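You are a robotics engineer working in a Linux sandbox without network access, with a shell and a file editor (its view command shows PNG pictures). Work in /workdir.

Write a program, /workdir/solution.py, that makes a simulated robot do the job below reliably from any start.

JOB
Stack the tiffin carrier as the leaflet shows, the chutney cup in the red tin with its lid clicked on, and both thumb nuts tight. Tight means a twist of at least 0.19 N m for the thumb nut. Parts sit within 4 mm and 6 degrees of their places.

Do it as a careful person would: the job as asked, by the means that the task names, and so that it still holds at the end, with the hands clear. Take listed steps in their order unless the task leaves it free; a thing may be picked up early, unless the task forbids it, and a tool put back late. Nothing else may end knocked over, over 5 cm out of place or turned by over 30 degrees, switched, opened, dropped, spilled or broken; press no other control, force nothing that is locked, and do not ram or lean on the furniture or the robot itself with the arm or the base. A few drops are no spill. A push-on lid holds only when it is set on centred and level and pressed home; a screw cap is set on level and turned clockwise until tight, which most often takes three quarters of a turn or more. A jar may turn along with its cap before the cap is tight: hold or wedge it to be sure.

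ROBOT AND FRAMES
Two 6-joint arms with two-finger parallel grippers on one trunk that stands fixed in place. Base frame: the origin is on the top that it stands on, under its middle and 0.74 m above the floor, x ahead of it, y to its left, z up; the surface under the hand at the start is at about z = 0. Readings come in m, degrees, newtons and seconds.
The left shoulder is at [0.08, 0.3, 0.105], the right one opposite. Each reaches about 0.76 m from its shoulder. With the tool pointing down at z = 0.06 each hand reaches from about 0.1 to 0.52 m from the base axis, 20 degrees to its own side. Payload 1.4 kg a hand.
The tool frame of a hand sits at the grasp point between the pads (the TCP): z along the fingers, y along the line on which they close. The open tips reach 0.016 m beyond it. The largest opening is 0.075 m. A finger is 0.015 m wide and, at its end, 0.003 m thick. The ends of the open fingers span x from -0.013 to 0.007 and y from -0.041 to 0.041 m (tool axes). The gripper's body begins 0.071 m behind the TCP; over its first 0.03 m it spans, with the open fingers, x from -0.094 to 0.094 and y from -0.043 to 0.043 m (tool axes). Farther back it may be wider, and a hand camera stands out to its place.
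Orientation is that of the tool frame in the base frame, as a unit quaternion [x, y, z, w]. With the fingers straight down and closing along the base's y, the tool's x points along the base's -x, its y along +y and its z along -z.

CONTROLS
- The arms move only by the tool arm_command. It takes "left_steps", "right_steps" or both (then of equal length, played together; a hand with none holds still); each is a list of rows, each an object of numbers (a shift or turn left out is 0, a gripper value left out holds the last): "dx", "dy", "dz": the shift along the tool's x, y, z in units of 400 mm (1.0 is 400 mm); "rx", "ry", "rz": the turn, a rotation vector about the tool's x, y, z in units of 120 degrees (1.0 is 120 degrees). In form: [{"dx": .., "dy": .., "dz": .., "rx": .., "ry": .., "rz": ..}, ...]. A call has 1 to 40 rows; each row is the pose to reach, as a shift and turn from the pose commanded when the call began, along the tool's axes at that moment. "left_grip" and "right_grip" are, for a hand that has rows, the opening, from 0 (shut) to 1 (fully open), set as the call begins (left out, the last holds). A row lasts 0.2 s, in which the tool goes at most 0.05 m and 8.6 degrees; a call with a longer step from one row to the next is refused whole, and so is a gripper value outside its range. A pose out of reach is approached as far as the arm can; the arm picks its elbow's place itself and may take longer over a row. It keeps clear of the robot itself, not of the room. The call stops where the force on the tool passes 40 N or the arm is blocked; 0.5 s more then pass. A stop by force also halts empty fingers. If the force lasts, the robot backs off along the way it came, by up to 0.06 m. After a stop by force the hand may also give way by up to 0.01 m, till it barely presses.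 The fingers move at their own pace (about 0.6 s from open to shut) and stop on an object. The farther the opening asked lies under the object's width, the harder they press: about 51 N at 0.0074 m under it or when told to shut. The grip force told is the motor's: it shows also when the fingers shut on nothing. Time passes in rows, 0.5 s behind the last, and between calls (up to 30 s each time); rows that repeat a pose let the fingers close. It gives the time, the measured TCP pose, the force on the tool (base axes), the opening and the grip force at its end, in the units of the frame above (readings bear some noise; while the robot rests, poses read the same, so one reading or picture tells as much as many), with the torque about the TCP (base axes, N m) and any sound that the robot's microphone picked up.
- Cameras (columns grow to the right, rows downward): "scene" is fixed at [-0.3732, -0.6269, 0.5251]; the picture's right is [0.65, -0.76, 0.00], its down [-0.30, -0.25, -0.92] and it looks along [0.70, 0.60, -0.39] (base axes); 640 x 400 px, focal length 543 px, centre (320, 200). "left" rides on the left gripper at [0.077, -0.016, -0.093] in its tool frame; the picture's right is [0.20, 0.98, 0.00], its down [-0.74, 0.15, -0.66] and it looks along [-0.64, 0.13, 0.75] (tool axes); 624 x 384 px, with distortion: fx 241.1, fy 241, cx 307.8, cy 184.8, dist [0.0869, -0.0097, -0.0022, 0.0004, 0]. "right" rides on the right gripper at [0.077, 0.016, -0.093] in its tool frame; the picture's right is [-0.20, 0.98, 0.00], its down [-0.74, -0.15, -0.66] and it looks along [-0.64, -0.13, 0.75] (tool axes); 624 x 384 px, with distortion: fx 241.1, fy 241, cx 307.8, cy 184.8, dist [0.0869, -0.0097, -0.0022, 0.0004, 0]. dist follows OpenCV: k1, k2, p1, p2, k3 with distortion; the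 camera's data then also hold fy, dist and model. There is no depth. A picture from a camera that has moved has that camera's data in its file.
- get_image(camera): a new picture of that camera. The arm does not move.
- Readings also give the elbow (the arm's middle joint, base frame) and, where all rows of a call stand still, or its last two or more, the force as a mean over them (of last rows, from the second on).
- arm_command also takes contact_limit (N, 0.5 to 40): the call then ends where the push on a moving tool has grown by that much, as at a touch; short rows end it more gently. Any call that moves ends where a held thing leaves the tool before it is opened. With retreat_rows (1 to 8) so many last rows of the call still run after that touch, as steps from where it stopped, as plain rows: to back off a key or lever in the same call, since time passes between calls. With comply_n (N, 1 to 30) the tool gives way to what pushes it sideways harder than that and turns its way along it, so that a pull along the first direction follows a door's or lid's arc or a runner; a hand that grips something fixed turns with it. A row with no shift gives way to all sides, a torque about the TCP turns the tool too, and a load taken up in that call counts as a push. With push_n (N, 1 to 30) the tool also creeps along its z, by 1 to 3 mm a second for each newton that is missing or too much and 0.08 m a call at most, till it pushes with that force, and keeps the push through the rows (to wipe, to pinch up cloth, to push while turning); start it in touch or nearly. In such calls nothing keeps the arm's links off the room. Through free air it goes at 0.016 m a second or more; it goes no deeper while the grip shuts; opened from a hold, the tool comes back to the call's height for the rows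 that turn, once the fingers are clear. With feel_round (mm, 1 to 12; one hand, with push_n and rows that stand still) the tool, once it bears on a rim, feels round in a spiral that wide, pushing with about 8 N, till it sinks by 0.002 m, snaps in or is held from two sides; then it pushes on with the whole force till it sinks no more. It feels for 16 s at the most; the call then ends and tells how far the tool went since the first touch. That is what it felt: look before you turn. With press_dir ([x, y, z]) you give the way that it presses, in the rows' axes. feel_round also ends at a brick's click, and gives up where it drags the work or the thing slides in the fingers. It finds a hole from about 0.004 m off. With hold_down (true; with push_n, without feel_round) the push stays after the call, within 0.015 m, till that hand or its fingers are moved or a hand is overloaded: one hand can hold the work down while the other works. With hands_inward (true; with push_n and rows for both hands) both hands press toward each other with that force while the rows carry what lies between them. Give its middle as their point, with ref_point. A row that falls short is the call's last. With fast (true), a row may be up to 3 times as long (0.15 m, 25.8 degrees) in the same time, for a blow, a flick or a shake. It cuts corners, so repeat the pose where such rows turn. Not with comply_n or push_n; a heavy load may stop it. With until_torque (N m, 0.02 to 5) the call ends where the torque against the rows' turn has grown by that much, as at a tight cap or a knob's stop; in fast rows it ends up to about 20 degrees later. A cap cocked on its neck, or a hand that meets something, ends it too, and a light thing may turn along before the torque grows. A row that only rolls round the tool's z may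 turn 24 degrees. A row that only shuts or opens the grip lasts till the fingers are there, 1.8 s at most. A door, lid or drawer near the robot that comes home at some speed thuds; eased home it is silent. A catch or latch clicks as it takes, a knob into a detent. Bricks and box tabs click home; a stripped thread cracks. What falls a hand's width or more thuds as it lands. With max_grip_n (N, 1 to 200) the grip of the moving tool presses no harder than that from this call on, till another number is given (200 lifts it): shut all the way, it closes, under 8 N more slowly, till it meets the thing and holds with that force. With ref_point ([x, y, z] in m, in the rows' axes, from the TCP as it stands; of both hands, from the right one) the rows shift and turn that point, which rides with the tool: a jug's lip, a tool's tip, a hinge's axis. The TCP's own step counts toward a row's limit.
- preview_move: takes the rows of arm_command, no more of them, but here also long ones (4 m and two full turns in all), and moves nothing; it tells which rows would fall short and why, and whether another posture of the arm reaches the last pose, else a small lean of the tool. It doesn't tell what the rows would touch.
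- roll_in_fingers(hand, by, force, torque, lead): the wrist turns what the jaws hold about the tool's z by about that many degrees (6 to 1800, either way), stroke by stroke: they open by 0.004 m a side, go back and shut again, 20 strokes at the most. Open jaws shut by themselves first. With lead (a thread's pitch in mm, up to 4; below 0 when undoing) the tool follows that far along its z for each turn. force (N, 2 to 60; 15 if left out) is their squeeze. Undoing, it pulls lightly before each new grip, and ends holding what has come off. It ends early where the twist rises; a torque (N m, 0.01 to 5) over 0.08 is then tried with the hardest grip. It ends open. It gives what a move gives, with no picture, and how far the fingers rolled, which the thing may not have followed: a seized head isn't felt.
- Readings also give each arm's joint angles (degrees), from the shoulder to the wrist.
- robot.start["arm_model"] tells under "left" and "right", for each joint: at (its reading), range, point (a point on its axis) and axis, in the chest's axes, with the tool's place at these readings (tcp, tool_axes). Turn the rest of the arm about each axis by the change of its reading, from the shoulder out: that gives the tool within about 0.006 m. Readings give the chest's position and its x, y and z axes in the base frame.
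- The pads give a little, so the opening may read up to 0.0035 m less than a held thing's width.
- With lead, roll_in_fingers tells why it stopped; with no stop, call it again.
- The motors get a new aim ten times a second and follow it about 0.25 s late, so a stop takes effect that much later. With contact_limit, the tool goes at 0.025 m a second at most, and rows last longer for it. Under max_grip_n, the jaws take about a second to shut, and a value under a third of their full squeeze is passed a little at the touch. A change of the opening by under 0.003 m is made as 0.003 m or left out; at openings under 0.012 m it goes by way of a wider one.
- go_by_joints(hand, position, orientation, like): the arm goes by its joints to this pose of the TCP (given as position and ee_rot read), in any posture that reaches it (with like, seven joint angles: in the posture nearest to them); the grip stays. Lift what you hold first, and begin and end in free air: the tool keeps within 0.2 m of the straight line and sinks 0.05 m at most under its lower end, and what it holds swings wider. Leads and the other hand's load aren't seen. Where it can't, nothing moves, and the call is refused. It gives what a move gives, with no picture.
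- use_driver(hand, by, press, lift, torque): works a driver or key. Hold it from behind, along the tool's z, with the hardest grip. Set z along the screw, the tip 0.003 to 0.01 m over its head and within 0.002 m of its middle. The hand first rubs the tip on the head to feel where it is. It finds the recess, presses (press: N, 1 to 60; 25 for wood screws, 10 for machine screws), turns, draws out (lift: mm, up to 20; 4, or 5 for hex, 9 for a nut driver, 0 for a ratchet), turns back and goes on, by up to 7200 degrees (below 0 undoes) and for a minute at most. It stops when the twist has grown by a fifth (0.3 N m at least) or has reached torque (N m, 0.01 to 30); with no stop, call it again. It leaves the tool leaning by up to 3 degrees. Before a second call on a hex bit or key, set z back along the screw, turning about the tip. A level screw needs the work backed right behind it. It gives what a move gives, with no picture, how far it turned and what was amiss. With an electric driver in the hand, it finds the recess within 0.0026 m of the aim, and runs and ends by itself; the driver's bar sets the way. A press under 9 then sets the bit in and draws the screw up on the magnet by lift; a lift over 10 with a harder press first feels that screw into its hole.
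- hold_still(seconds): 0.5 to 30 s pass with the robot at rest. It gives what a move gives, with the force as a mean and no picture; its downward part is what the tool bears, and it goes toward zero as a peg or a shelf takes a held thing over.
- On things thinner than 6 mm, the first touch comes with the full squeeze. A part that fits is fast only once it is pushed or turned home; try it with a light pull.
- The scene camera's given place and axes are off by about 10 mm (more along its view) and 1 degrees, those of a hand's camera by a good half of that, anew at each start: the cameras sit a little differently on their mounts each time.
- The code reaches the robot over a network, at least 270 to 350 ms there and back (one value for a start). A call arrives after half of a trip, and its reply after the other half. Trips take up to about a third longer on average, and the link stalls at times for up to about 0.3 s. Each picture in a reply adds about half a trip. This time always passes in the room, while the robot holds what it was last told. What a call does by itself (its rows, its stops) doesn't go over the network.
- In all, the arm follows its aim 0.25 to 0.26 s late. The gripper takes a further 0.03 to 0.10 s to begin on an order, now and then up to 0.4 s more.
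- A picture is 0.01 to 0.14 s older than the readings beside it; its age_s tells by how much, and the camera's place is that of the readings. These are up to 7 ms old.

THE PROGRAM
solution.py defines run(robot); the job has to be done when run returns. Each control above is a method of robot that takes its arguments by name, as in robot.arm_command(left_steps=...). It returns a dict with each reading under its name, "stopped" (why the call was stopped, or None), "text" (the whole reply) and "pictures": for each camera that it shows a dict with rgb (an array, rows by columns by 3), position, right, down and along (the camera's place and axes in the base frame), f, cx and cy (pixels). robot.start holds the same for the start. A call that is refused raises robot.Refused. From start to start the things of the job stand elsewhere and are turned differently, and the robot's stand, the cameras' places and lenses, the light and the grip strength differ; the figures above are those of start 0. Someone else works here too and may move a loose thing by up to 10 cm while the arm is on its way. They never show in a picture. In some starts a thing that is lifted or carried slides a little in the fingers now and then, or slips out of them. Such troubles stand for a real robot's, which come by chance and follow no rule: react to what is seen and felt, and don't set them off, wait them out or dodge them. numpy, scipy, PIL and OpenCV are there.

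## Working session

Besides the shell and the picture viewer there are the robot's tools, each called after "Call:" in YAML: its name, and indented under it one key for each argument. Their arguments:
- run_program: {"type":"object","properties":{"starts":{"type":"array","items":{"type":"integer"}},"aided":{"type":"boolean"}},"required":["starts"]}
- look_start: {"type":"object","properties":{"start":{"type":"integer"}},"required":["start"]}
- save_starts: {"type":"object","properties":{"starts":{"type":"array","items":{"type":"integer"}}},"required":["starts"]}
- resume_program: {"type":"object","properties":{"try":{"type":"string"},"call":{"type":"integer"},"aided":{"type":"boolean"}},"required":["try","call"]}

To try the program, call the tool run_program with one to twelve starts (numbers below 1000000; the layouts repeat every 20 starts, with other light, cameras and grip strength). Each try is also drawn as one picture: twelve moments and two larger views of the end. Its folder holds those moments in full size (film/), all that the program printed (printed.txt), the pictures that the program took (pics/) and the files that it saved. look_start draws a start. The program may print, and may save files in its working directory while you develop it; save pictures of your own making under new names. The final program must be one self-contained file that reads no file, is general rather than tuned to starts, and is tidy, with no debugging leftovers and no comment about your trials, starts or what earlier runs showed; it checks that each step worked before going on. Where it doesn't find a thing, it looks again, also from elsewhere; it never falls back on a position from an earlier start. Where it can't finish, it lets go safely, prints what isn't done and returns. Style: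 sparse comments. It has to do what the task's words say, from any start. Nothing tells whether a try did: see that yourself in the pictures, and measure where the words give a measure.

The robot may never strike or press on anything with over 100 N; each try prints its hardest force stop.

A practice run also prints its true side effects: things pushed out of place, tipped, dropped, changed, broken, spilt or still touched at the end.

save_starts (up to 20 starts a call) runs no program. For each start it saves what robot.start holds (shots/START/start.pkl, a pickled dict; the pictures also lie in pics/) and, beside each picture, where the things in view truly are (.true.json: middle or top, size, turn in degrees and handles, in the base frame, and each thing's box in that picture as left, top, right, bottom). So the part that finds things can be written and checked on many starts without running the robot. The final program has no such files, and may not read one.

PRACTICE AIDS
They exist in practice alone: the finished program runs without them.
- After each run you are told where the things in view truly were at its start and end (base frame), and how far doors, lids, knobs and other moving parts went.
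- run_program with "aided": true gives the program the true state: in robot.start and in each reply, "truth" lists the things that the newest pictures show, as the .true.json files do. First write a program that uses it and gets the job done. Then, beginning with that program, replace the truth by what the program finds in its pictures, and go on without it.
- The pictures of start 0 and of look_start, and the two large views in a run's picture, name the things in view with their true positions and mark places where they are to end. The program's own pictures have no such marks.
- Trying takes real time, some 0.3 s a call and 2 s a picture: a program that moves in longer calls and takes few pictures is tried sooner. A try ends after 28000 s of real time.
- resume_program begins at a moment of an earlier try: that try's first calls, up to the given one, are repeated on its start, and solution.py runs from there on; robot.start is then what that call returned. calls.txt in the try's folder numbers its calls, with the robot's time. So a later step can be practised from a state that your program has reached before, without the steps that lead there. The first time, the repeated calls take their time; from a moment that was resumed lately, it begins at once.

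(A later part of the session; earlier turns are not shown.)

```bash
cd /workdir; cat src/job.py | head -420
```

```text
# ---------------------------------------------------------------- steps

OVER_RODS = ROD_TOP + 0.012


class Step:
    """A thing to set on a base: at x and the height seat in the base's frame; they first meet at the height mouth."""

    def __init__(self, thing, hold, base, seat, mouth, eye=0.0, x=0.0, thread=0.0):
        self.thing, self.hold, self.base = thing, hold, base
        self.seat, self.mouth, self.x, self.thread = seat, mouth, x, thread
        self.keys = np.array([(-ROD, 0, eye), (ROD, 0, eye)] if thing.eared else [(0, 0, eye)])
        self.spins = np.arange(0, 360, 180 if thing.eared else 7.5)
        balls = placed(hand_balls("left", hold.gape), hold.poses).reshape(-1, 4)
        touching = thing.shape.distance(balls[:, :3]) < balls[:, 3] + 0.001
        self.snags = touching.reshape(*hold.poses.shape[:2], -1).any(-1)
        self.spin, self.fumbles, self.tried, self.redo, self.peak = 0.0, 0, dict.fromkeys(SIDES, 0), False, 0.0

    def place(self, height, spin=None):
        return self.base.pose() @ shift(self.x, 0, height) @ turn("z", self.spin if spin is None else spin)

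    def tool(self, height, spin=None):
        return self.place(height, spin) @ inv(self.thing.local)

    def top(self):
        return OVER_RODS - self.base.pose()[2, 3]

    def strain(self, arm, tools):
        """The strain of setting the thing in place, by turn along the first axis; a nut needs room to turn on."""
        cost = strain(arm, tools, self.top() - self.seat, self.hold.loose, [self.thing])
        return cost + sum(np.minimum(np.roll(cost, k, 0), 3) / 6 for k in range(1, 9) if self.thread)

    def from_below(self, grasps):
        return (grasps[..., 2, 2] > 0.35) & (not self.thing.eared)

    def marks(self):
        """Points of the thing, and of what is under it, that a camera should see."""
        if self.thing.eared:
            eye = self.keys[0, 2]
            at_ear = (ROD, eye - 0.02), (ROD + 0.014, eye + 0.003)
            return np.array([(s * x, 0, z) for s in (-1, 1) for x, z in at_ear])
        r = self.thing.radius + 0.002
        return np.array([(r, 0, -0.005), (-r, 0, -0.005), (0, r, self.thing.height), (0, -r, self.thing.height)])

    def offsets(self):
        """How far the thing's key points lie beside their places, and at which heights the thing stands there."""
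        x, y, z = apply(inv(self.place(0)) @ self.thing.pose(), self.keys).T
        return np.hypot(np.abs(x) - np.abs(self.keys[:, 0]), y), z - self.keys[:, 2]

    def nearest_seat(self):
        """The pose in the base's frame that the thing has if it is in place."""
        local = inv(self.base.pose()) @ self.thing.pose()
        height, yaw = np.clip(local[2, 3], self.seat - self.thread, self.seat), yaw_of(local)
        return standing(self.x, 0, height, yaw - wrap(yaw, 180) * self.thing.eared)

    def seated(self):
        (beside, heights), seat = self.offsets(), self.nearest_seat()
        limit, tilt = (0.008, 20) if self.thread else (0.0035 if self.thing.eared else 0.0025, 5)
        return (beside.max() < limit + 0.0005 and np.abs(heights - seat[2, 3]).max() < limit
                and tilt_of(inv(self.base.pose()) @ self.thing.pose()) < tilt)

    def sure(self):
        """Whether the height and the tilt of the thing on its base are known well enough to judge them."""
        G = self.thing.seen_from(self.base)[1]
        enough = spread_of(3, 3, 6, 360) if self.thread else spread_of(2, 1.2, 1.6, 360)
        return (np.diag(G @ self.thing.tracker.cov @ G.T) < enough ** 2).all()


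def leaflet(scene):
    frame, red = scene.frame, scene.tins[3]
    by_knob = by_sides(0.0105, 0.0234, 0.0105, 0.018, 0.009, 200)
    by_knurl = by_sides(NUT_RADIUS, NUT_HEIGHT, 0.002, 0.009, 0.008, 200)
    steps = [Step(tin, by_wall(), frame, 0.005 + i * TIN_PITCH, ROD_TOP - TIN_EYE, TIN_EYE)
             for i, tin in enumerate(scene.tins)]
    steps += [Step(scene.cup, by_sides(CUP_RADIUS, CUP_HEIGHT, 0.011, 0.012, 0.008, 15), red, 0.0088, 0.0146),
              Step(scene.cap, by_sides(CAP_RADIUS, CAP_HEIGHT, 0.0015, 0.005, 0.008, 20), scene.cup, 0.018, CUP_HEIGHT),
              Step(scene.lid, by_knob, frame, 0.173, ROD_TOP - 0.006, 0.006),
              Step(scene.handle, by_bar(), frame, 0.198, ROD_TOP)]
    return steps + [Step(nut, by_knurl, frame, NUT_START, ROD_TOP, x=x, thread=NUT_START - NUT_SEAT)
                    for nut, x in zip(scene.nuts, (-ROD, ROD))]


# ---------------------------------------------------------------- turning the nuts

NUT_OPEN, NUT_PINCH, NUT_CLASP = 0.038, 0.024, 0.022
YIELD = 7  # degrees by which the carrier turns along as the nuts get tight, and is led the other way before
SNUG, FIRM, SURPLUS = 0.1, 0.22, 0.07  # N m: a nut is tight once its twists have passed FIRM by SURPLUS in all


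class Winder:
    """A hand that turns a nut clockwise about its rod, from the heading first to the heading last."""

    def __init__(self, arm, step, style, first, last):
        self.arm, self.step, self.style, self.first, self.last = arm, step, style, first, last
        self.sweep, self.friction = first - last, 0.09
        self.home = apply(step.base.pose() @ turn("z", YIELD), (step.x, 0, NUT_SEAT))

    def heading(self):
        return self.first + wrap(yaw_of(self.arm.pose() @ inv(self.style)) - self.first)

    def height(self):
        return self.step.offsets()[1][0]

    def centre(self):
        return self.step.place(max(self.height(), NUT_SEAT))[:3, 3]

    def poses(self, headings):
        return shift(*self.centre()) @ turn("z", headings) @ self.style

    def backed(self, by):
        return backed(self.poses((self.first + self.last) / 2), by)

    def way_home(self):
        return (self.home - self.centre()) * (1, 1, 0)

    def pull(self):
        """A shift of the hand that steers the carrier back to where it stood."""
        return np.clip(0.5 * self.way_home(), -0.005, 0.005)

    def twist(self):
        """The torque with which the nut resists: what is read about its axis, less the joints' friction."""
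        torque, force = (self.arm.reading[self.arm.side + name] for name in ("_torque", "_contact_force"))
        return torque[2] + np.cross((turn("z", self.heading()) @ self.style)[:3, 3], force)[2] - self.friction

    def seize(self, force):
        if abs(self.arm.grip(0, force) - 2 * NUT_RADIUS) > 0.003:
            raise Setback("the fingers didn't get the nut")

    def next_angle(self):
        return min(np.clip((FIRM + SURPLUS - self.step.peak) / 0.008, 8, 36), self.heading() - self.last)

    def turned(self, angle):
        nut = self.step.thing
        nut.local = raised(nut.local, -angle / 360 * THREAD_PITCH)
        nut.loosen(spread_of(0, angle / 900, 0, 0))


def stroke(ends, opening, rate, pulls=None):
    """Set the fingers to the opening, then turn each winder to its end, by about rate degrees a row."""
    rows = int(max(abs(end - winder.heading()) for winder, end in ends.items()) / rate)
    shares, aims = np.cumsum(np.r_[0, 0, 0.5, np.ones(rows), 0.5, 0]) / (rows + 1), {}
    for winder, end in ends.items():
        poses = winder.poses(end + (winder.heading() - end) * (1 - shares))
        if pulls:
            poses = shift(*np.outer(pulls[winder], np.minimum(3 * shares, 1))) @ poses
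        aims[winder.arm] = winder.arm.aims(winder.arm.joints_for(poses))
    send(aims, opening)


def plunge(winders, start, end):
    """Move the hands along their fingers, from one distance off their nuts to another."""
    distances = np.r_[np.linspace(start, end, 6)[1:], end, end]
    send({w.arm: w.arm.aims(w.arm.joints_for(np.array([w.backed(d) for d in distances]))) for w in winders}, NUT_OPEN)


def widest_sweeps(arms, steps, spare):
    """A winder for each nut, with the widest sweeps that keep the hands apart, less a spare share at each end."""
    leans, headings, options = np.flatnonzero(LEANS >= 10), -np.arange(0, 360, 5.0), []
    styles = raised(steps[0].hold.poses[0, leans], 0.0015)
    for pair in (steps, steps[::-1]):
        able, balls = [], []
        for arm, step in zip(arms, pair):
            poses = shift(*step.place(NUT_SEAT)[:3, 3]) @ turn("z", headings[:, None]) @ styles
            able.append(strain(arm, poses, step.thread, NUT_OPEN, [step.thing]) < 3)
            balls.append(arm.balls(arm.hand.joints_for(poses[able[-1]]), NUT_OPEN))
        free = np.zeros(able[0].shape + able[1].shape, bool)
        for (i, a), first in zip(np.argwhere(able[0]), balls[0]):
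            free[i, a][able[1]] = apart(balls[1], first).min(1) > BERTH + 0.005
        for sweep in range(5, 115, 5):
            free = free & np.roll(free, -1, 0)
            free = free & np.roll(free, -1, 2)
            if free.any():
                i, a, j, b = min(np.argwhere(free), key=lambda k: k[1] ** 2 + k[3] ** 2)
                ends = sweep * np.array([spare, 1 - spare])
                options.append((sweep - a - b, [Winder(arm, step, styles[style], *(headings[k] - ends))
                                                for arm, step, style, k in zip(arms, pair, (a, b), (i, j))]))
    if not options:
        raise Setback("the hands can't get at both nuts")
    return max(options, key=lambda option: option[0])[1]


# ---------------------------------------------------------------- the job

# joint readings of the left arm that overlook its side of the table
OVERVIEWS = np.array([(0, -15, 85, 82, 0, 0), (-25, -15, 85, 82, 0, 0), (30, -20, 87, 82, 30, -100),
                      (0, -15, 85, 82, 35, -100), (-15, -10, 85, 82, -35, 100), (-42, -5, 85, 80, -35, 100)], float)
SPOTS = np.array([(x, y, 0) for x in (0.19, 0.34, 0.49) for y in np.linspace(-0.54, 0.54, 7)])
CROSS = np.array([(1, 0, 0), (0, 1, 0), (-1, 0, 0), (0, -1, 0)])


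class Unfinished(Exception):
    """The job can't go on."""


class Job:
    def __init__(self, robot):
        self.robot, self.scene = robot, Scene(robot.start)
        self.arms = left, right = [Arm(robot, self.scene, side) for side in SIDES]
        left.other, right.other = right, left
        self.steps, self.attempt = leaflet(self.scene), 0

    # ---- looking

    def look(self, arm, things=None):
        """Take a picture and return the things that it shows; those that have left their places are sought in it."""
        scene, things = self.scene, things or self.scene.near()
        seen = arm.look(things)
        for thing in scene.loose():
            loaded = any(other.parent is thing for other in scene.things)
            if thing in things and thing.misses and not loaded and scene.find(thing, scene.album[-1:], 0.7):
                debug("refound", thing.name, est(thing), tru(thing))
                if scene.track(scene.album[-1], thing):
                    seen.append(thing)
                if scene.homes:
                    scene.fence()
        return seen

    def survey(self):
        scene = self.scene
        for arm in self.arms:
            arm.play(line(arm.q, np.array([0, -5, 95, 82, 0, 0]), 0.025))
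        for i, view in enumerate(OVERVIEWS):
            for arm in self.arms:
                with suppress(Setback):
                    arm.travel(view * MIRROR[arm.side], 0.0 if i == 1 else WIDEST)
                    self.look(arm, scene.things)
                    for thing in scene.tins + [scene.lid, scene.frame]:
                        if not thing.known and scene.find(thing, scene.album[-1:], 0.7):
                            scene.track(scene.album[-1], thing)
            if i == 4:
                self.arms[1].travel(self.arms[1].rest)
        for thing in scene.things:
            if not thing.known:
                scene.find(thing, scene.album)
        scene.review(scene.things, scene.album)
        scene.fence()
        scene.chart()

    def free_arms(self, spot):
        """The arms that hold nothing, the one nearest to the spot first."""
        return sorted((arm for arm in self.arms if not arm.held()), key=lambda arm: norm(spot - arm_root(arm.side)))

    def post(self, arm, targets, known, blinds=(), **options):
        """Post a hand where it adds most to what is known of the targets; returns what is known then."""
        blinds = list(blinds) + [(thing.shape, thing.pose()) for thing in self.scene.stack()[3:4]]
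        with suppress(Blocked):
            arm.travel(vantage(arm, targets, blinds, known, **options))
        return 0.7 * known + sight(targets, *in_view(arm, arm.pose()[None], targets, blinds))

    def search(self, thing, guesses=()):
        """Look over the table from above, first where the thing was last."""
        scene, last = self.scene, thing.pose()[:3, 3] * (1, 1, 0)
        spots = sorted(SPOTS, key=lambda spot: norm(spot - last))
        if last.any():
            spots = [guess[:3, 3] for guess in guesses[:1]] + [last] + spots
        for second_choice in (0, -1):
            for spot in spots:
                arm = self.free_arms(spot)[second_choice]
                if norm(spot[:2] - arm.other.pose()[:2, 3]) < 0.25 and not arm.other.held():
                    arm.other.travel(arm.other.rest)
                self.post(arm, spot + 0.1 * CROSS, 0.0, steep=0.9)
                self.look(arm, scene.things)
                if scene.find(thing, scene.album[-1:], 0.2, guesses) and self.verify(arm, thing, guesses):
                    debug("refound", thing.name, est(thing), tru(thing))
                    return scene.fence()
        raise Unfinished("the %s can't be found" % thing.name)

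    def verify(self, arm, thing, guesses):
        """Check a find from other sides."""
        scene, targets = self.scene, (thing.pose() @ thing.middle)[:3, 3] + (thing.radius + 0.01) * CROSS
        known, count = 3 * sight(targets, *in_view(arm, arm.pose()[None], targets, [])), 3 if thing.rolls() else 2
        for _ in range(count - 1):
            thing.known = True
            known = self.post(arm, targets, known, steep=0.6)
            thing.known = False
            self.look(arm, scene.things)
        pictures = scene.album[-count:]
        if scene.orient(thing, pictures, guesses) if thing.rolls() else scene.find(thing, pictures, 1.0, guesses):
            scene.review([thing], pictures)
        return thing.known

    def make_out(self, thing):
        """Look from above while it isn't plain how the thing is turned."""
        arm, known = self.free_arms(thing.pose()[:3, 3])[0], 0.0
        for _ in range(2):
            if not thing.yaw_known():
                known = self.post(arm, apply(thing.pose(), 0.07 * CROSS + thing.mark * UP), known, steep=0.8)
                self.look(arm, [thing])

    def regain(self):
        """Find the carrier again after it may have been pushed."""
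        scene = self.scene
        if not scene.stack():
            scene.frame.known = False
            return self.search(scene.frame)
        top, known = scene.stack()[:5][-1], 0.0
        for count, arm in enumerate(3 * [arm for arm in self.arms if not arm.held()]):
            known = self.post(arm, apply(top.pose(), 0.1 * CROSS + top.mark * UP), known, steep=0.7)
            self.look(arm, [top])
            if count and scene.relocate(scene.album[-2:]):
                debug("refound", top.name, est(top), tru(top))
                return scene.review(scene.near(), scene.album[-2:])
        raise Setback("the carrier is out of sight")

    def watch(self, arm):
        """Look how the thing lies in the hand."""
        thing = arm.held()
        thing.loosen(spread_of(0.2, 0.2, 0.2, 0.2 * thing.eared))
        seen = self.look(arm)
        if thing not in seen:
            thing.loosen(spread_of(5, 5, 7, 7 * thing.eared))
            self.scene.track(self.scene.album[-1], thing)
            debug("unseen", thing.name, thing.misses)
        return seen

    def inspect(self, arm, step):
        """Look with both hands; returns whether they see the carrier."""
        seen = self.watch(arm) + self.look(arm.other)
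        debug("inspect", arm, step)
        return any(thing is not step.thing for thing in seen)

    def assist(self, arm, step, known):
        """Post the other hand to watch a thing go in."""
        poised, tool = step.place(step.mouth + 0.005), step.tool(step.mouth + 0.005)
        marks, blinds = apply(poised, step.marks()), [(step.thing.shape, poised)]
        if known is None:
            stacked = [(thing.shape, thing.pose()) for thing in self.scene.stack()[3:4]]
            eyes, seen = in_view(arm, tool[None], marks, blinds + stacked)
            known = 0.5 * sight(marks, eyes, seen) + np.diag([0, 0, 0, 1e4 * (not step.thing.eared)])
            if step.thing is self.scene.handle:
                across = np.eye(4) - 0.8 * np.outer(poised[:, 0], poised[:, 0])
                known = across @ known @ across
            if step.thread:
                across = unit(np.cross(UP, eyes[0] - marks[0]))
                known = np.diag([0, 0, 0, 1e4]) + 150 * np.outer(np.r_[across, 0], np.r_[across, 0])
        blinds.append((hand_shape(arm.side, arm.hand.opening), tool))
        return self.post(arm.other, marks, known, blinds, avoid=self.shaft(arm, step))

    def confirm(self, step):
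        """Make sure that the thing sits in its place, looking from other sides while in doubt."""
        thing, known, sightings = step.thing, 0.0, 0
        for k in range(5):
            arm = sorted(self.arms, key=lambda arm: gap(arm.pose(), thing.pose())[0])[::-1][k > 2]
            if k:
                known = self.post(arm, apply(step.place(step.seat), step.marks()), known, [(thing.shape, thing.pose())])
                thing.loosen(spread_of(1, 2, 2, 1) * (not step.seated()))
            sightings += thing in self.look(arm)
            debug("inspect", arm, step)
            if sightings and step.seated() and (step.sure() or sightings > 2):
                thing.attach(step.base)
                thing.tumbled = False
                spread = spread_of(0.3, 5, 1, 90) if step.thread else spread_of(1, 0.7, 0.7, 1 if thing.eared else 90)
                return self.scene.tracker.assume(thing, step.base, step.nearest_seat(), spread)
        thing.lose()
        thing.known = sightings > 1
        raise Setback("the %s isn't in its place" % thing.name)

    # ---- taking

    def lift(self, thing):
        """How far a thing has to rise from where it lies before it can travel."""
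        on_frame = norm((thing.pose() - self.scene.frame.pose())[:2, 3]) < 0.08
        return max(OVER_RODS - thing.pose()[2, 3], 0.035) if on_frame else HOVER - thing.height

    def taking(self, arm, step):
        """The cost of each of the ways to take the thing where it lies."""
        thing, hold = step.thing, step.hold
        cost = strain(arm, thing.pose() @ hold.poses, self.lift(thing), hold.gape, [thing]) + (hold.awkward / 50) ** 2
        cost += ((-SIGN[arm.side] * thing.pose()[1, 3] - 0.03).clip(0) / 0.1) ** 2
        if thing.eared:
            seen = in_view(arm, hold.poses.reshape(-1, 4, 4), step.marks(), [(thing.shape, np.eye(4))])[1]
            cost += 1 - seen.mean(1).reshape(cost.shape)
        else:
            tips = apply((thing.pose() @ hold.poses)[:, :, None], hold.sweep)
            cost += 9 * self.scene.clutter(tips).max(-1).mean(-1)
        return np.where(step.snags, np.inf, cost)

    def placing(self, arm, step):
        """The cost of setting the thing in place from each of the holds, also if it swivels a little in the fingers."""
        cost = step.strain(arm, step.place(step.seat, 0) @ step.hold.poses)
        able = np.isfinite(cost)
        for swivel, tilt in ((-4, 0), (4, 0), (0, -3), (0, 3)) * step.thing.eared:
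            tools = step.place(step.seat, swivel) @ step.hold.poses[able] @ turn("x", tilt)
            cost[able] += 1.2 * np.isinf(step.strain(arm, tools))
        return np.min([np.roll(cost, -round(spin * len(cost) / 360), 0) for spin in step.spins], 0)

    def choose(self, step):
        """The cost, arm and hold that suit best both where the thing lies and where it goes; failed ones count less."""
        options = []
        for arm in self.arms:
            cost = self.taking(arm, step) + np.where(step.from_below(step.hold.poses), 4, self.placing(arm, step))
            again = max(step.tried[arm.side] - 1, 0)
            best = (cost + RANDOM.uniform(0, again, cost.shape)).argmin()
            options.append((cost.flat[best] + again, cost.flat[best], arm, step.hold.poses.reshape(-1, 4, 4)[best]))
        debug("choose", step.thing.name, [round(o[0], 2) for o in options])
        return min(options, key=lambda option: option[0])[1:]

    def berths(self, thing):
        """Poses in which a thing can be set down where things have lain, and how ill each suits for taking it again."""
        others = [other for other in self.scene.loose() if other is not thing]
        spots = [spot for spot, radius in self.scene.homes.items() if radius >= thing.radius
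                 and all(norm(other.pose()[:2, 3] - spot) > other.radius + thing.radius + 0.01 for other in others)]
        spots = sorted(spots, key=lambda spot: norm(np.subtract(spot, (0.33, 0))))[:4]
        poses = np.reshape([standing(*spot, TRAY, yaw) @ rest
                            for spot in spots for yaw in range(0, 360, 30) for rest in thing.rests], (-1, 4, 4))
        tight = self.scene.room(placed(thing.balls, raised(poses, 0.012)), [thing]).min(1) < 0.004
        remote = ((poses[:, :2, 3] - (0.33, 0)) ** 2).sum(1) / 0.25 ** 2
        cramped = self.scene.clutter(poses[:, None, :3, 3] * (1, 1, 0) + (thing.radius + 0.008) * CROSS).mean(1)
        return poses, 3 * (1 - poses[:, :3, 2] @ (-0.3, 0, 1)) + remote + 10 * tight + 5 * cramped * (not thing.eared)

    def relay(self, step):
        """The cost, arm and hold to move a thing that lies badly to a better berth."""
        (berths, unfit), options = self.berths(step.thing), []
        for arm in self.arms:
            take = self.taking(arm, step).ravel()
            some = np.argsort(take + RANDOM.uniform(0, 3, take.shape))[:100]
            grasps = step.hold.poses.reshape(-1, 4, 4)[some]
            setting = unfit[:, None] + strain(arm, berths[:, None] @ grasps, 0.06, step.hold.loose, [step.thing])
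```

```bash
cd /workdir; sed -n 420,880p src/job.py
```

```text
            setting = unfit[:, None] + strain(arm, berths[:, None] @ grasps, 0.06, step.hold.loose, [step.thing])
            cost = take[some] + setting.min(0, initial=np.inf)
            options.append((cost.min(), arm, grasps[cost.argmin()]))
        debug("relay", step.thing.name, [round(o[0], 2) for o in options])
        return min(options, key=lambda option: option[0])

    def column(self, arm, low, height, opening):
        return arm.balls(arm.joints_for(raised(low, np.linspace(0, height, 5))), opening).reshape(-1, 4)

    def shaft(self, arm, step):
        return self.column(arm, step.tool(step.seat), step.top() - step.seat, step.hold.loose)

    def make_way(self, arm, top, column, opening=None):
        """Travel to the top of a column, after the other arm has left it and the way there."""
        other = arm.other
        if apart(other.balls(other.q), column).min() > MARGIN + BERTH:
            with suppress(Blocked):
                return arm.travel(arm.joints_for(top), opening)
        other.travel(other.rest)
        arm.travel(arm.joints_for(top), opening)

    def pick(self, arm, step, grasp):
        thing, hold, lift = step.thing, step.hold, self.lift(step.thing)
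        low, step.tried[arm.side] = thing.pose() @ grasp, step.tried[arm.side] + 1
        self.make_way(arm, raised(drawn_off(low, 0.03), lift - 0.03), self.column(arm, low, lift, hold.gape), hold.gape)
        thing.loosen(spread_of(1.5, 0, 0, 1.5 * thing.eared))
        if thing not in self.look(arm, self.scene.things) and (thing.misses or not thing.tumbled):
            thing.known = False
            raise Setback("the %s isn't where it was" % thing.name)
        for _ in range(3):
            if gap(low, thing.pose() @ grasp)[0] > 0.012:
                raise Setback("the %s has been moved" % thing.name)
            arm.settle(drawn_off(thing.pose() @ grasp, 0.03))
            self.look(arm, self.scene.things)
            if gap(arm.pose(), drawn_off(thing.pose() @ grasp, 0.03))[0] < 0.002:
                break
        try:
            self.close_on(arm, step, grasp)
        except Setback:
            self.scene.balked(apply(thing.pose() @ grasp, hold.sweep.reshape(-1, 3)))
            raise
        arm.rise()
        self.watch(arm)
        debug("lifted", arm, thing, grasp)

    def close_on(self, arm, step, grasp):
        thing, hold = step.thing, step.hold
        arm.slide(thing.pose() @ grasp, 0.03)
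        arm.nudge(thing.pose() @ grasp, 0.0018)
        debug("grasp", arm, thing, grasp)
        if gap(arm.pose(), thing.pose() @ grasp)[0] > 0.005:
            step.tried[arm.side] += 1
            raise Setback("the hand can't get to the %s" % thing.name)
        local = inv(arm.pose()) @ thing.pose()
        if not max(hold.width - 0.0035, EMPTY) < arm.grip(0, hold.force) < hold.width + 0.002:
            arm.grip(hold.gape)
            thing.loosen(spread_of(4, 2, 0, 4 * thing.eared))
            raise Setback("the fingers didn't get the %s" % thing.name)
        centred = shift(0, (inv(grasp) - local)[1, 3], 0) @ local
        thing.reset(arm.hand.tool, centred, spread_of(2, 2, 3, 3 if thing.eared else 0.3))

    def hand_over(self, giver, step):
        """Pass the thing to the other hand, which takes it the right way up; returns that hand."""
        taker, thing, hold = giver.other, step.thing, step.hold
        cost = np.minimum(self.placing(taker, step), 5) + (hold.awkward / 50) ** 2
        tool, grasp = meeting(giver, hold, np.where(hold.poses[..., 2, 2] < -0.4, cost, np.inf))
        debug("note meeting", np.round(tool[:3, 3], 2), round(180 - tilt_of(tool)), round(180 - tilt_of(grasp)))
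        taker.travel(taker.rest)
        giver.travel(giver.joints_for(tool))
        self.watch(giver)
        taker.travel(taker.joints_for(backed(thing.pose() @ grasp, STAND_OFF)), hold.gape)
        for _ in range(4):
            seen = thing in self.look(taker)
            self.watch(giver)
            if seen and gap(taker.pose(), backed(thing.pose() @ grasp, 0.03))[0] < 0.002:
                break
            taker.settle(backed(thing.pose() @ grasp, 0.03))
        try:
            self.close_on(taker, step, grasp)
            giver.grip(hold.gape)
        finally:
            for arm in self.arms:
                if not arm.held():
                    arm.slide(backed(arm.pose(), STAND_OFF), 0.04)
        self.watch(taker)
        debug("lifted", taker, thing, grasp)
        return taker

    def fetch(self, step):
        """Take the thing in a hold that can set it in place, by way of a better berth if it lies badly."""
        self.make_out(step.thing)
        for bearable in (4, 7, 12, np.inf):
            cost, arm, grasp = self.choose(step)
            if cost < bearable + 8 * step.thing.rolls():
                self.pick(arm, step, grasp)
                return arm
            cost, arm, grasp = self.relay(step)
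            if cost < bearable + 8:
                self.pick(arm, step, grasp)
                self.set_aside(arm, step)
        step.thing.known = False
        raise Setback("no hand can take the %s to its place" % step.thing.name)

    # ---- placing

    def set_aside(self, arm, step):
        thing = step.thing
        berths, unfit = self.berths(thing)
        cost = unfit + strain(arm, berths @ inv(thing.local), 0.06, step.hold.loose, [thing])
        if not np.isfinite(cost).any():
            raise Setback("there is no room to set the %s down" % thing.name)
        berth = berths[cost.argmin()]
        low = berth @ inv(thing.local)
        self.make_way(arm, raised(low, 0.06), self.column(arm, low, 0.06, step.hold.loose))
        self.watch(arm)
        arm.slide(raised(berth @ inv(thing.local), -0.002), 0.03)
        arm.grip(step.hold.loose)
        thing.reset(None, berth, spread_of(3, 2, 3, 3 * thing.eared))
        thing.tumbled = True
        arm.rise()
        if thing not in self.look(arm):
            thing.known = False
            raise Setback("the %s has rolled away" % thing.name)

    def bring(self, arm, step):
        cost = step.strain(arm, step.tool(step.seat, step.spins))
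        if np.isinf(cost.min()):
            step.fumbles, step.tried[arm.side] = step.fumbles + 1, step.tried[arm.side] + 1
            raise Setback("the %s can't be set in place as it is held" % step.thing.name)
        step.spin = step.spins[cost.argmin()]
        self.make_way(arm, step.tool(step.top()), self.shaft(arm, step))

    def align(self, arm, step, height, tolerance, tries):
        for i in range(tries):
            arm.settle(step.tool(height))
            self.inspect(arm, step)
            beside, heights = step.offsets()
            if beside.max() < tolerance * (1 + 0.25 * i) and np.abs(heights - height).max() < 0.003:
                return

    def jostled(self, arm, step):
        """Look again after the thing may have touched its base."""
        step.thing.loosen(spread_of(1, 1.5, 2, 1))
        self.scene.frame.loosen(spread_of(1, 0, 0, 0.8))
        self.inspect(arm, step)

    def insert(self, arm, step):
        poised, frame = step.mouth + 0.005, self.scene.frame
        known = self.assist(arm, step, None)
        seen = self.inspect(arm, step)
        if not seen:
            frame.loosen(spread_of(15, 0, 0, 8))
            known = self.assist(arm, step, known)
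            seen = self.inspect(arm, step)
        if not seen or step.offsets()[0].max() > 0.025:
            self.regain()
            raise Setback("the %s isn't where it was" % step.base.name)
        if step.offsets()[0].max() > 0.004:
            self.align(arm, step, step.top(), 0.003, 4)
        arm.slide(step.tool(poised + 0.007), 0.04, 0)
        self.align(arm, step, poised, 0.0015, 2)
        for _ in range(3):
            known = self.assist(arm, step, known)
            self.inspect(arm, step)
            if step.offsets()[0].max() > 0.0006:
                self.align(arm, step, poised, 0.0006, 5)
            for depth in (0.012, 0.022):
                height = max(step.mouth - depth, step.seat - depth / 4)
                arm.slide(raised(arm.pose(), height - step.offsets()[1].mean()), 0.008)
                self.jostled(arm, step)
                beside, heights = step.offsets()
                if heights.max() < max(step.mouth - 0.006, step.seat + 0.002) and beside.max() < 0.005:
                    return
                if heights.max() > step.mouth - 0.001 or beside.max() > 0.005:
                    break
            arm.slide(raised(arm.pose(), poised + 0.002 - step.offsets()[1].min()), 0.02, 0)
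            step.thing.loosen(spread_of(1, 1.5, 2, 1))
            frame.loosen(spread_of(1, 0, 0, 0.8))
            self.align(arm, step, poised, 0.0015, 2)
        raise Setback("the %s doesn't go in" % step.thing.name)

    def lower(self, arm, step):
        if step.offsets()[1].mean() > step.seat + 0.016:
            arm.slide(step.tool(step.seat + 0.012), 0.04, 0)
        arm.slide(step.tool(step.seat - 0.003), 0.012)
        self.scene.frame.loosen(spread_of(2, 0, 0, 1.5))
        self.jostled(arm, step)

    def start_thread(self, arm, step):
        """Give the nut that is still in the hand a first turn, so that it takes the thread."""
        first = yaw_of(step.thing.pose())
        winder, headings = Winder(arm, step, inv(step.thing.local), first, first), first - np.arange(0, 95, 5.0)
        able = strain(arm, winder.poses(headings[1:]), step.top() - step.seat, NUT_OPEN, [step.thing]) < 6
        headings = headings[:np.cumprod(able).sum() + 1]
        swept = arm.balls(arm.joints_for(winder.poses(headings)), NUT_OPEN).reshape(-1, 4)
        if apart(arm.other.balls(arm.other.q), swept).min() < BERTH + 0.005:
            arm.other.travel(arm.other.rest)
        debug("note first stroke", headings[0] - headings[-1])
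        stroke({winder: headings[-1]}, None, 5, {winder: -0.002 * UP})
        self.scene.frame.loosen(spread_of(1.5, 0, 0, 1.5))

    def release(self, arm, step):
        thing = step.thing
        arm.grip(NUT_OPEN if step.thread else step.hold.loose)
        thing.reset(step.base, step.nearest_seat(), spread_of(2, 3, 4, 1.5 * thing.eared))
        self.scene.frame.loosen(spread_of(1, 0, 0, 1))
        arm.slide(drawn_off(arm.pose(), min(0.028, step.top() - step.seat)), 0.05)
        self.look(arm)
        arm.rise()

    def press_cap(self, step):
        """Press on the middle of the cup's lid with shut fingers, harder each time, until it snaps."""
        cap, options = step.thing, []

        def touching(style):
            return shift(*apply(cap.pose(), (0, 0, CAP_HEIGHT))) @ style

        for arm in self.arms:
            heading = deg(np.arctan2(*(cap.pose()[:3, 3] - arm_root(arm.side))[1::-1]))
            styles = turn("z", heading) @ leaning(np.arange(10, 46, 5.0)) @ shift(*-FINGERTIP)
            cost = strain(arm, touching(styles), 0.06, 0.0, [cap]) + np.arange(len(styles)) * 0.2
            options.append((cost.min() + 3 * gap(arm.pose(), cap.pose())[0], arm, styles[cost.argmin()]))
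        _, arm, style = min(options, key=lambda option: option[0])
        self.make_way(arm, raised(touching(style), 0.06), self.column(arm, touching(style), 0.06, 0.0), 0.0)
        for force in (30, 42, 58):
            for _ in range(2):
                arm.settle(raised(touching(style), 0.008))
                self.look(arm)
            arm.slide(raised(touching(style), -0.001), 0.01)
            arm.press(force)
            debug("pressed", force, arm.heard)
            cap.loosen(spread_of(1, 2, 2, 0))
            self.scene.frame.loosen(spread_of(1.5, 0, 0, 1))
            arm.slide(raised(arm.pose(), 0.012), 0.03)
            self.look(arm)
            if self.snapped():
                break
        arm.rise()

    def snapped(self):
        return any("snap" in arm.heard for arm in self.arms)

    def put(self, step):
        thing, scene = step.thing, self.scene
        scene.focus = [thing, step.base]
        if not scene.frame.known:
            self.search(scene.frame)
        if not thing.known:
            over_base = norm((thing.pose() - step.base.pose())[:2, 3]) < 0.1
            self.search(thing, [step.base.pose() @ step.nearest_seat(), thing.pose()] if over_base else [])
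        if thing.held() or step.redo or not step.seated():
            arm = self.holder() or self.fetch(step)
            if step.from_below(inv(thing.local)):
                arm = self.hand_over(arm, step)
            self.bring(arm, step)
            step.redo, arm.heard, arm.other.heard = False, "", ""
            self.insert(arm, step)
            if step.thread:
                self.start_thread(arm, step)
            else:
                self.lower(arm, step)
            self.release(arm, step)
        self.confirm(step)
        if thing is scene.cap and not self.snapped():
            self.press_cap(step)
            self.confirm(step)
            if not self.snapped():
                step.redo = True
                raise Setback("the cup's lid doesn't click")

    # ---- fastening

    def follow(self, arm):
        """Keep track of the carrier, which the hands may have shifted."""
        scene = self.scene
        for spread in (2, 8):
            scene.frame.loosen(spread_of(spread, 0, 0, spread))
            if len(self.look(arm, scene.stack()[-3:] + scene.nuts)) > 1:
                return
        raise Setback("the carrier is out of sight")

    def swing_back(self, winders, count):
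        """Take the hands back to the start of their sweeps with open fingers, and look with each in its turn."""
        stroke({w: w.first for w in winders}, NUT_OPEN, 7.5)
        self.follow(winders[count % len(winders)].arm)

    def shift_grip(self, winder, heading):
        winder.arm.grip(NUT_OPEN)
        self.follow(winder.arm)
        stroke({winder: heading}, None, 7.5)

    def put_back(self, winders):
        """Slide the carrier back to where it stood, with most of its weight borne by the nuts."""
        stroke({w: (w.first + w.last) / 2 for w in winders}, NUT_OPEN, 7.5)
        self.follow(winders[0].arm)
        shares = np.r_[np.zeros(6), np.linspace(0, 1, 10), np.ones(6)]
        lifts, aims = np.r_[0, 0, 0, 1, 2, np.full(13, 2.5), 1.5, 0.5, 0, 0], {}
        for w in winders:
            path = w.arm.joints_for(shift(*np.outer(w.way_home(), shares)) @ w.poses(w.heading()))
            aims[w.arm] = w.arm.aims(path - np.outer(lifts, w.arm.give(w.arm.q, -UP, np.zeros(3))))
        before, frame = [w.arm.pose()[:3, 3] for w in winders], self.scene.frame
        with suppress(Slipped):
            send(aims, NUT_CLASP)
        moved = np.mean([w.arm.pose()[:3, 3] for w in winders], 0) - np.mean(before, 0)
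        frame.local = shift(*0.8 * moved * (1, 1, 0)) @ frame.local
        frame.loosen(spread_of(4, 0, 0, 6))
        for winder in winders:
            winder.arm.grip(NUT_OPEN)
        for arm in self.arms:
            self.follow(arm)
        debug("wound", winders)

    def run_down(self, winders):
        """Spin both nuts down to the handle with a light pinch."""
        for count in range(int(1.5 * 360 * winders[0].step.thread / THREAD_PITCH / winders[0].sweep)):
            high = [w for w in winders if w.height() > NUT_SEAT - 0.0002 and w.step.peak < SNUG]
            if not high:
                return
            if count % 3 == 2 and max(norm(w.way_home()) for w in winders) > 0.015:
                debug("note put back", [np.round(w.way_home() * 1000).tolist() for w in winders])
                self.put_back(winders)
            self.swing_back(high, count)
            with suppress(Slipped):
                stroke({w: w.last for w in high}, NUT_PINCH, 6, {w: w.pull() - 0.0015 * UP * (count < 2) for w in high})
            for winder in high:
                winder.turned(0.95 * (winder.first - winder.heading()))
                winder.step.peak = winder.twist() * (winder.height() < NUT_SEAT + 0.001)
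            debug("wound", winders)
        if max(w.height() for w in winders) > NUT_SEAT + 0.003:
            raise Setback("a nut doesn't go down")

    def gauge_friction(self, winders):
        """Note what torque each arm reads as it turns with open fingers."""
        for winder in winders:
            winder.arm.grip(NUT_OPEN)
        self.swing_back(winders, 1)
        readings = []
        for share in (0.3, 0.6, 0.9):
            stroke({w: w.first - share * w.sweep for w in winders}, None, 6)
            readings.append([w.twist() + w.friction for w in winders])
        debug("note friction", np.round(readings, 2).T.tolist())
        for winder, friction in zip(winders, np.mean(readings, 0)):
            winder.friction = max(friction, 0.07)

    def tighten(self, winder, helper):
        """Turn a nut bit by bit until it is tight, while the helper holds the other; returns the angle that took."""
        helper.seize(8)
        surplus = went = 0.0
        for _ in range(int(1800 / winder.sweep)):
            if winder.heading() < winder.last + min(winder.sweep / 2, 30):
                self.shift_grip(winder, winder.first)
            winder.seize(200)
            for _ in range(int(winder.sweep / 6)):
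                angle = winder.next_angle()
                if angle < 6:
                    break
                stroke({winder: winder.heading() - angle}, None, 5)
                winder.turned(0.9 * angle)
                winder.step.peak = max(winder.step.peak, winder.twist())
                surplus, went = surplus + max(winder.twist() - FIRM, 0), went + angle
                debug("twisted", winder, helper, angle, surplus)
                if surplus >= SURPLUS:
                    return went
        raise Setback("a nut doesn't get tight")

    def fasten(self, steps):
        if self.attempt:
            self.regain()
        for step in steps:
            self.put(step)
        self.scene.focus = []
        first, second = winders = widest_sweeps(self.arms, steps, min(self.attempt, 3) / 10)
        debug("note sweeps", [(w.step.x, round(w.first), round(w.last), round(180 - tilt_of(w.style))) for w in winders])
        poised = first.backed(0.035)
        self.make_way(first.arm, poised, self.column(first.arm, poised, 0, NUT_OPEN), NUT_OPEN)
        second.arm.travel(second.arm.joints_for(second.backed(0.035)), NUT_OPEN)
        for start, end in ((0.035, 0.018), (0.018, 0)):
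            for arm in self.arms:
                self.follow(arm)
            plunge(winders, start, end)
        self.run_down(winders)
        self.gauge_friction(winders)
        turns = []
        while len(turns) < 4 or max(turns[-2:]) > 60:
            if len(turns) > 9:
                raise Setback("the nuts keep giving")
            turns.append(self.tighten(first, second))
            first, second = second, first
            debug("probe", winders)
        for winder in winders:
            winder.arm.grip(NUT_OPEN)
        for arm in self.arms:
            self.follow(arm)
        stroke({w: (w.first + w.last) / 2 for w in winders}, None, 6)
        plunge(winders, 0, 0.035)
        for arm in self.arms:
            self.follow(arm)
        debug("wound", winders)
        if not all(step.seated() for step in self.steps[-4:]) or max(w.height() for w in winders) > NUT_SEAT + 0.0025:
            raise Setback("the nuts aren't down on the handle")

    # ---- seeing it through

    def recover(self, patience=1):
        """Get the hands clear; a thing that has been fumbled too often is set down to be taken afresh."""
        for arm in self.arms:
            if not arm.held() and arm.hand.opening > EMPTY and arm.reading[arm.side + "_grip_force"] > 2:
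                arm.grip(arm.hand.opening + 0.012)
            with suppress(Setback):
                arm.rise()
        for step in self.steps:
            if step.thing.held():
                step.fumbles += 1
                if step.fumbles > patience:
                    self.set_aside(self.holder(), step)
                    step.fumbles = 0

    def holder(self):
        return next((arm for arm in self.arms if arm.held()), None)

    def persist(self, action, *arguments):
        """Repeat an action, from wherever the last attempt left things, until it has worked."""
        for attempt in range(10):
            self.attempt = attempt
            try:
                if attempt:
                    self.recover()
                return action(*arguments)
            except (Setback, self.robot.Refused) as setback:
                debug("setback", setback)
                reason = str(setback)
                print("Setback: %s." % reason)
        raise Unfinished(reason)

    def withdraw(self):
        self.recover(patience=0)
        for arm in sorted(self.arms, key=lambda arm: -arm.pose()[2, 3]):
            arm.travel(arm.rest)

    def run(self):
        tasks = [("setting the %s in place" % step.thing.name, self.put, step) for step in self.steps]
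        tasks.append(("tightening the nuts", self.fasten, self.steps[-2:]))
        try:
            self.persist(self.survey)
            for thing in self.scene.things:
                if not thing.known:
                    with suppress(Unfinished):
                        self.persist(self.search, thing)
            while tasks:
                debug("step", tasks[0][0])
                self.persist(*tasks[0][1:])
                del tasks[0]
            twists = tuple(step.peak for step in self.steps[-2:])
            print("The carrier is stacked, the cup's lid has clicked, and the nuts took %.2f and %.2f N m." % twists)
        except Unfinished as reason:
            print("Stopped, since %s. Not done: %s." % (reason, ", ".join(task[0] for task in tasks)))
        try:
            self.persist(self.withdraw)
        except Unfinished as reason:
            print("The hands aren't back at rest, since %s." % reason)
```

```bash
cd /workdir; grep -n "def fence" -A62 src/scene.py
```

```text
138:    def fence(self):
139-        """Note where things lie, and keep the arms from going beyond them, where the leaflet stands."""
140-        for thing in self.loose():
141-            if thing.pose()[2, 3] < 0.02:
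142-                self.homes[tuple(thing.pose()[:2, 3].round(2))] = thing.radius
143-        x, y = np.array([(0.35, 1.0)] + [(x + radius, y) for (x, y), radius in self.homes.items()]).T
144-        self.limits = x[y > self.frame.pose()[1, 3] - 0.15].max() + 0.02, x.max() + 0.06
145-
146-    def chart(self):
147-        """Note the long straight edges that several pictures show at the height of the trays' rims."""
148-        for picture in self.album:
149-            self.place(picture)
150-        edges = np.sort([picture.plan_view(RIM) for picture in self.album], 0)[-3:].mean(0, np.float32)
151-        v, u = np.mgrid[-20:21, -20:21]
152-        for k, a in enumerate(np.arange(4 * BINS) * np.pi / (4 * BINS)):
153-            ruler = (np.abs(u * np.cos(a) + v * np.sin(a)) < 0.5) & (np.hypot(u, v) <= 20)
154-            straight = cv2.morphologyEx(edges[round(k / 4) % BINS], cv2.MORPH_OPEN, ruler.astype(np.uint8))
155-            self.rims = np.maximum(self.rims, np.interp(straight, (18, 43), (0, 1)))
156-
157-    def balked(self, points):
158-        """Note that something was in the way at one of the points."""
159-        ways = [norm(GRID - point[:2], axis=2) for point in points if point[2] < RIM]
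160-        self.rims = self.rims + 0.5 * (np.min(ways, 0, initial=np.inf) < 0.004)
161-
162-    def clutter(self, points):
163-        """For each point, how likely a rim is in its way."""
164-        u, v = np.moveaxis((points[..., :2] - GRID[0, 0]) / CELL, -1, 0)
165-        low = np.interp(points[..., 2], (RIM - 0.002, RIM + 0.002), (1, 0))
166-        return ndimage.map_coordinates(self.rims, (v, u), order=1) * low
167-
168-    def place(self, picture):
169-        """Where the picture's camera and the two hands were, by what is known of the arms now."""
170-        tools = {side: hand.pose_at(picture.joints[side]) for side, hand in self.hands.items()}
171-        picture.camera = tools[picture.side] @ self.hands[picture.side].camera.local
172-        picture.hands = [(picture.shapes[side], inv(picture.camera) @ tools[side]) for side in SIDES]
173-
174-    def match(self, picture, thing, T, cov, **options):
175-        back, others = inv(picture.camera), list(picture.hands)
176-        for other in self.things:
177-            D = back @ other.pose()
178-            if other is not thing and other.known and unit(D[:3, 3]) @ unit((back @ T)[:3, 3]) > 0.4:
179-                others.append((other.shape, D))
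180-        return Match(picture, thing.shape, back @ T, cov + np.diag(FLOOR ** 2), others, **options)
181-
182-    def fit_fingers(self, picture, hand):
183-        """The fingers in the picture tell how the camera sits on the hand."""
184-        state = "open" if hand.opening > 0.07 else "shut" if hand.opening < 0.001 else None
185-        if state and hand.finger_fits.count(state) < 2 and not any(t.parent is hand.tool for t in self.things):
186-            hand.finger_fits.append(state)
187-            C, G = hand.tool.seen_from(hand.camera)
188-            match = Match(picture, picture.shapes[hand.side], C, G @ self.tracker.cov @ G.T + np.diag(FLOOR ** 2), [])
189-            debug("fingers", picture, None, match)
190-            if match.quality > 0.6:
191-                self.tracker.absorb_match(G, match, spread_of(0.2, 0.3, 0.15, 0.15))
192-
193-    def see(self, side, data, things):
194-        """Take in a picture of a hand's camera; returns the things that it shows where they were expected."""
195-        hand, picture = self.hands[side], Picture(data)
196-        hand.moved_to(inverse(side, camera_pose(data) @ inv(hand.mount)))
197-        hand.tool.loosen(JITTER)
198-        picture.side, picture.joints = side, {s: other.linkage.q for s, other in self.hands.items()}
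199-        picture.shapes = {s: hand_shape(s, other.opening) for s, other in self.hands.items()}
200-        self.album = self.album[-11:] + [picture]
```

```bash
cd /workdir; grep -n "homes" src/*.py tmp/off.py tmp/sim.py tmp/surv.py | cut -c1-200; cat tmp/ed.py; cat final.py; cat tmp/allA.txt
```

```text
src/dev.py:74:    d=dict(cov=sc.tracker.cov,limits=sc.limits,homes=sc.homes,nodes=[{k:(('node',N.index(v)) if isinstance(v,Node) else v) for k,v in vars(n).items() if k in('parent','local','q','first'
src/dev.py:83:    JOB=Job(robot);sc=JOB.scene;N=sc.tracker.nodes;sc.tracker.cov=d['cov'];sc.limits=d['limits'];sc.homes=d.get('homes',{})
src/job.py:216:                if scene.homes:
src/job.py:403:        spots = [spot for spot, radius in self.scene.homes.items() if radius >= thing.radius
src/scene.py:104:        self.album, self.focus, self.homes, self.limits = [], [], {}, (np.inf, np.inf)
src/scene.py:142:                self.homes[tuple(thing.pose()[:2, 3].round(2))] = thing.radius
src/scene.py:143:        x, y = np.array([(0.35, 1.0)] + [(x + radius, y) for (x, y), radius in self.homes.items()]).T
src/scene.py:340:            up = 0.3 if thing is self.frame else 2.5 if self.homes else 1
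tmp/sim.py:117:        if JOB.scene.homes and norm((s.sc.hands[h].tool.pose()-x.pose())[:2,3])<near:x.local=shift(dx,dy,0)@x.local@turn('z',yaw);say('SIM moved',name,est(x));return True
def sub(f,old,new,count=1):
    p='/workdir/src/'+f+'.py';s=open(p).read();assert old in s,(f,old);open(p,'w').write(s.replace(old,new) if count==0 else s.replace(old,new,count))
def between(f,a,b,new):
    p='/workdir/src/'+f+'.py';s=open(p).read();i=s.index(a);j=s.index(b,i+1) if b else len(s);open(p,'w').write(s[:i]+new+s[j:])
# builds the final solution from src/, without the development hooks
import ast,re,sys,collections
names='kin shapes things picture track scene arm plan job'.split()
text=''.join(open(f'/workdir/src/{n}.py').read() for n in names)
text='\n'.join(l for l in text.split('\n') if not l.strip().startswith('debug('))
head='''"""Stacks a tiffin carrier and tightens its thumb nuts.

Models of the parts are fitted to the edges in the hand cameras' pictures, and one filter keeps their poses together
with the errors of the arms. Each part is taken, lined up under the eyes of both hands, set down and checked.
"""

'''
text=head+text.rstrip('\n')+'\n\n\ndef run(robot):\n    Job(robot).run()\n'
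tree=ast.parse(text);assert 'debug' not in text
open(sys.argv[1] if len(sys.argv)>1 else '/workdir/solution.py','w').write(text)
loads=collections.Counter(n.id for n in ast.walk(tree) if isinstance(n,ast.Name) and isinstance(n.ctx,ast.Load))
attrs=collections.Counter(n.attr for n in ast.walk(tree) if isinstance(n,ast.Attribute) and isinstance(n.ctx,ast.Load))
for n in ast.walk(tree):
    if isinstance(n,(ast.FunctionDef,ast.ClassDef)) and not loads[n.name] and not attrs[n.name] and not n.name.startswith('__'):print('unused def',n.name)
    if isinstance(n,ast.Attribute) and isinstance(n.ctx,ast.Store) and not attrs[n.attr]:print('unused attr',n.attr,n.lineno)
    if isinstance(n,ast.Name) and isinstance(n.ctx,ast.Store) and not loads[n.id] and n.id!='_':print('unused name',n.id,n.lineno)
    if isinstance(n,ast.FunctionDef):
        used={m.id for m in ast.walk(n) if isinstance(m,ast.Name) and isinstance(m.ctx,ast.Load)}
        for m in ast.walk(n):
            if isinstance(m,ast.Name) and isinstance(m.ctx,ast.Store) and m.id not in used and m.id!='_':print('unused local',n.name,m.id)
        for a in n.args.args:
            if a.arg not in used and a.arg!='self':print('unused arg',n.name,a.arg)
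    if isinstance(n,(ast.Import,ast.ImportFrom)):
        for a in n.names:
            if not loads[a.asname or a.name]:print('unused import',a.name)
L=text.split('\n');print(len(L),'lines; over 130:',sum(len(l)>130 for l in L),'over 120:',sum(len(l)>120 for l in L),'max',max(map(len,L)))
L17 0-11 sim 1510s cpu 455s bump -4 nuts [(0.37), (0.41)] placed [1, 1, 1, 1, 1, 1, 1, 1, 1, 1] 
     relay yellow tin [(inf), (0.87)] 
     SIM landed yellow tin [250.7 122.1 4. -149.9 0. ]
```

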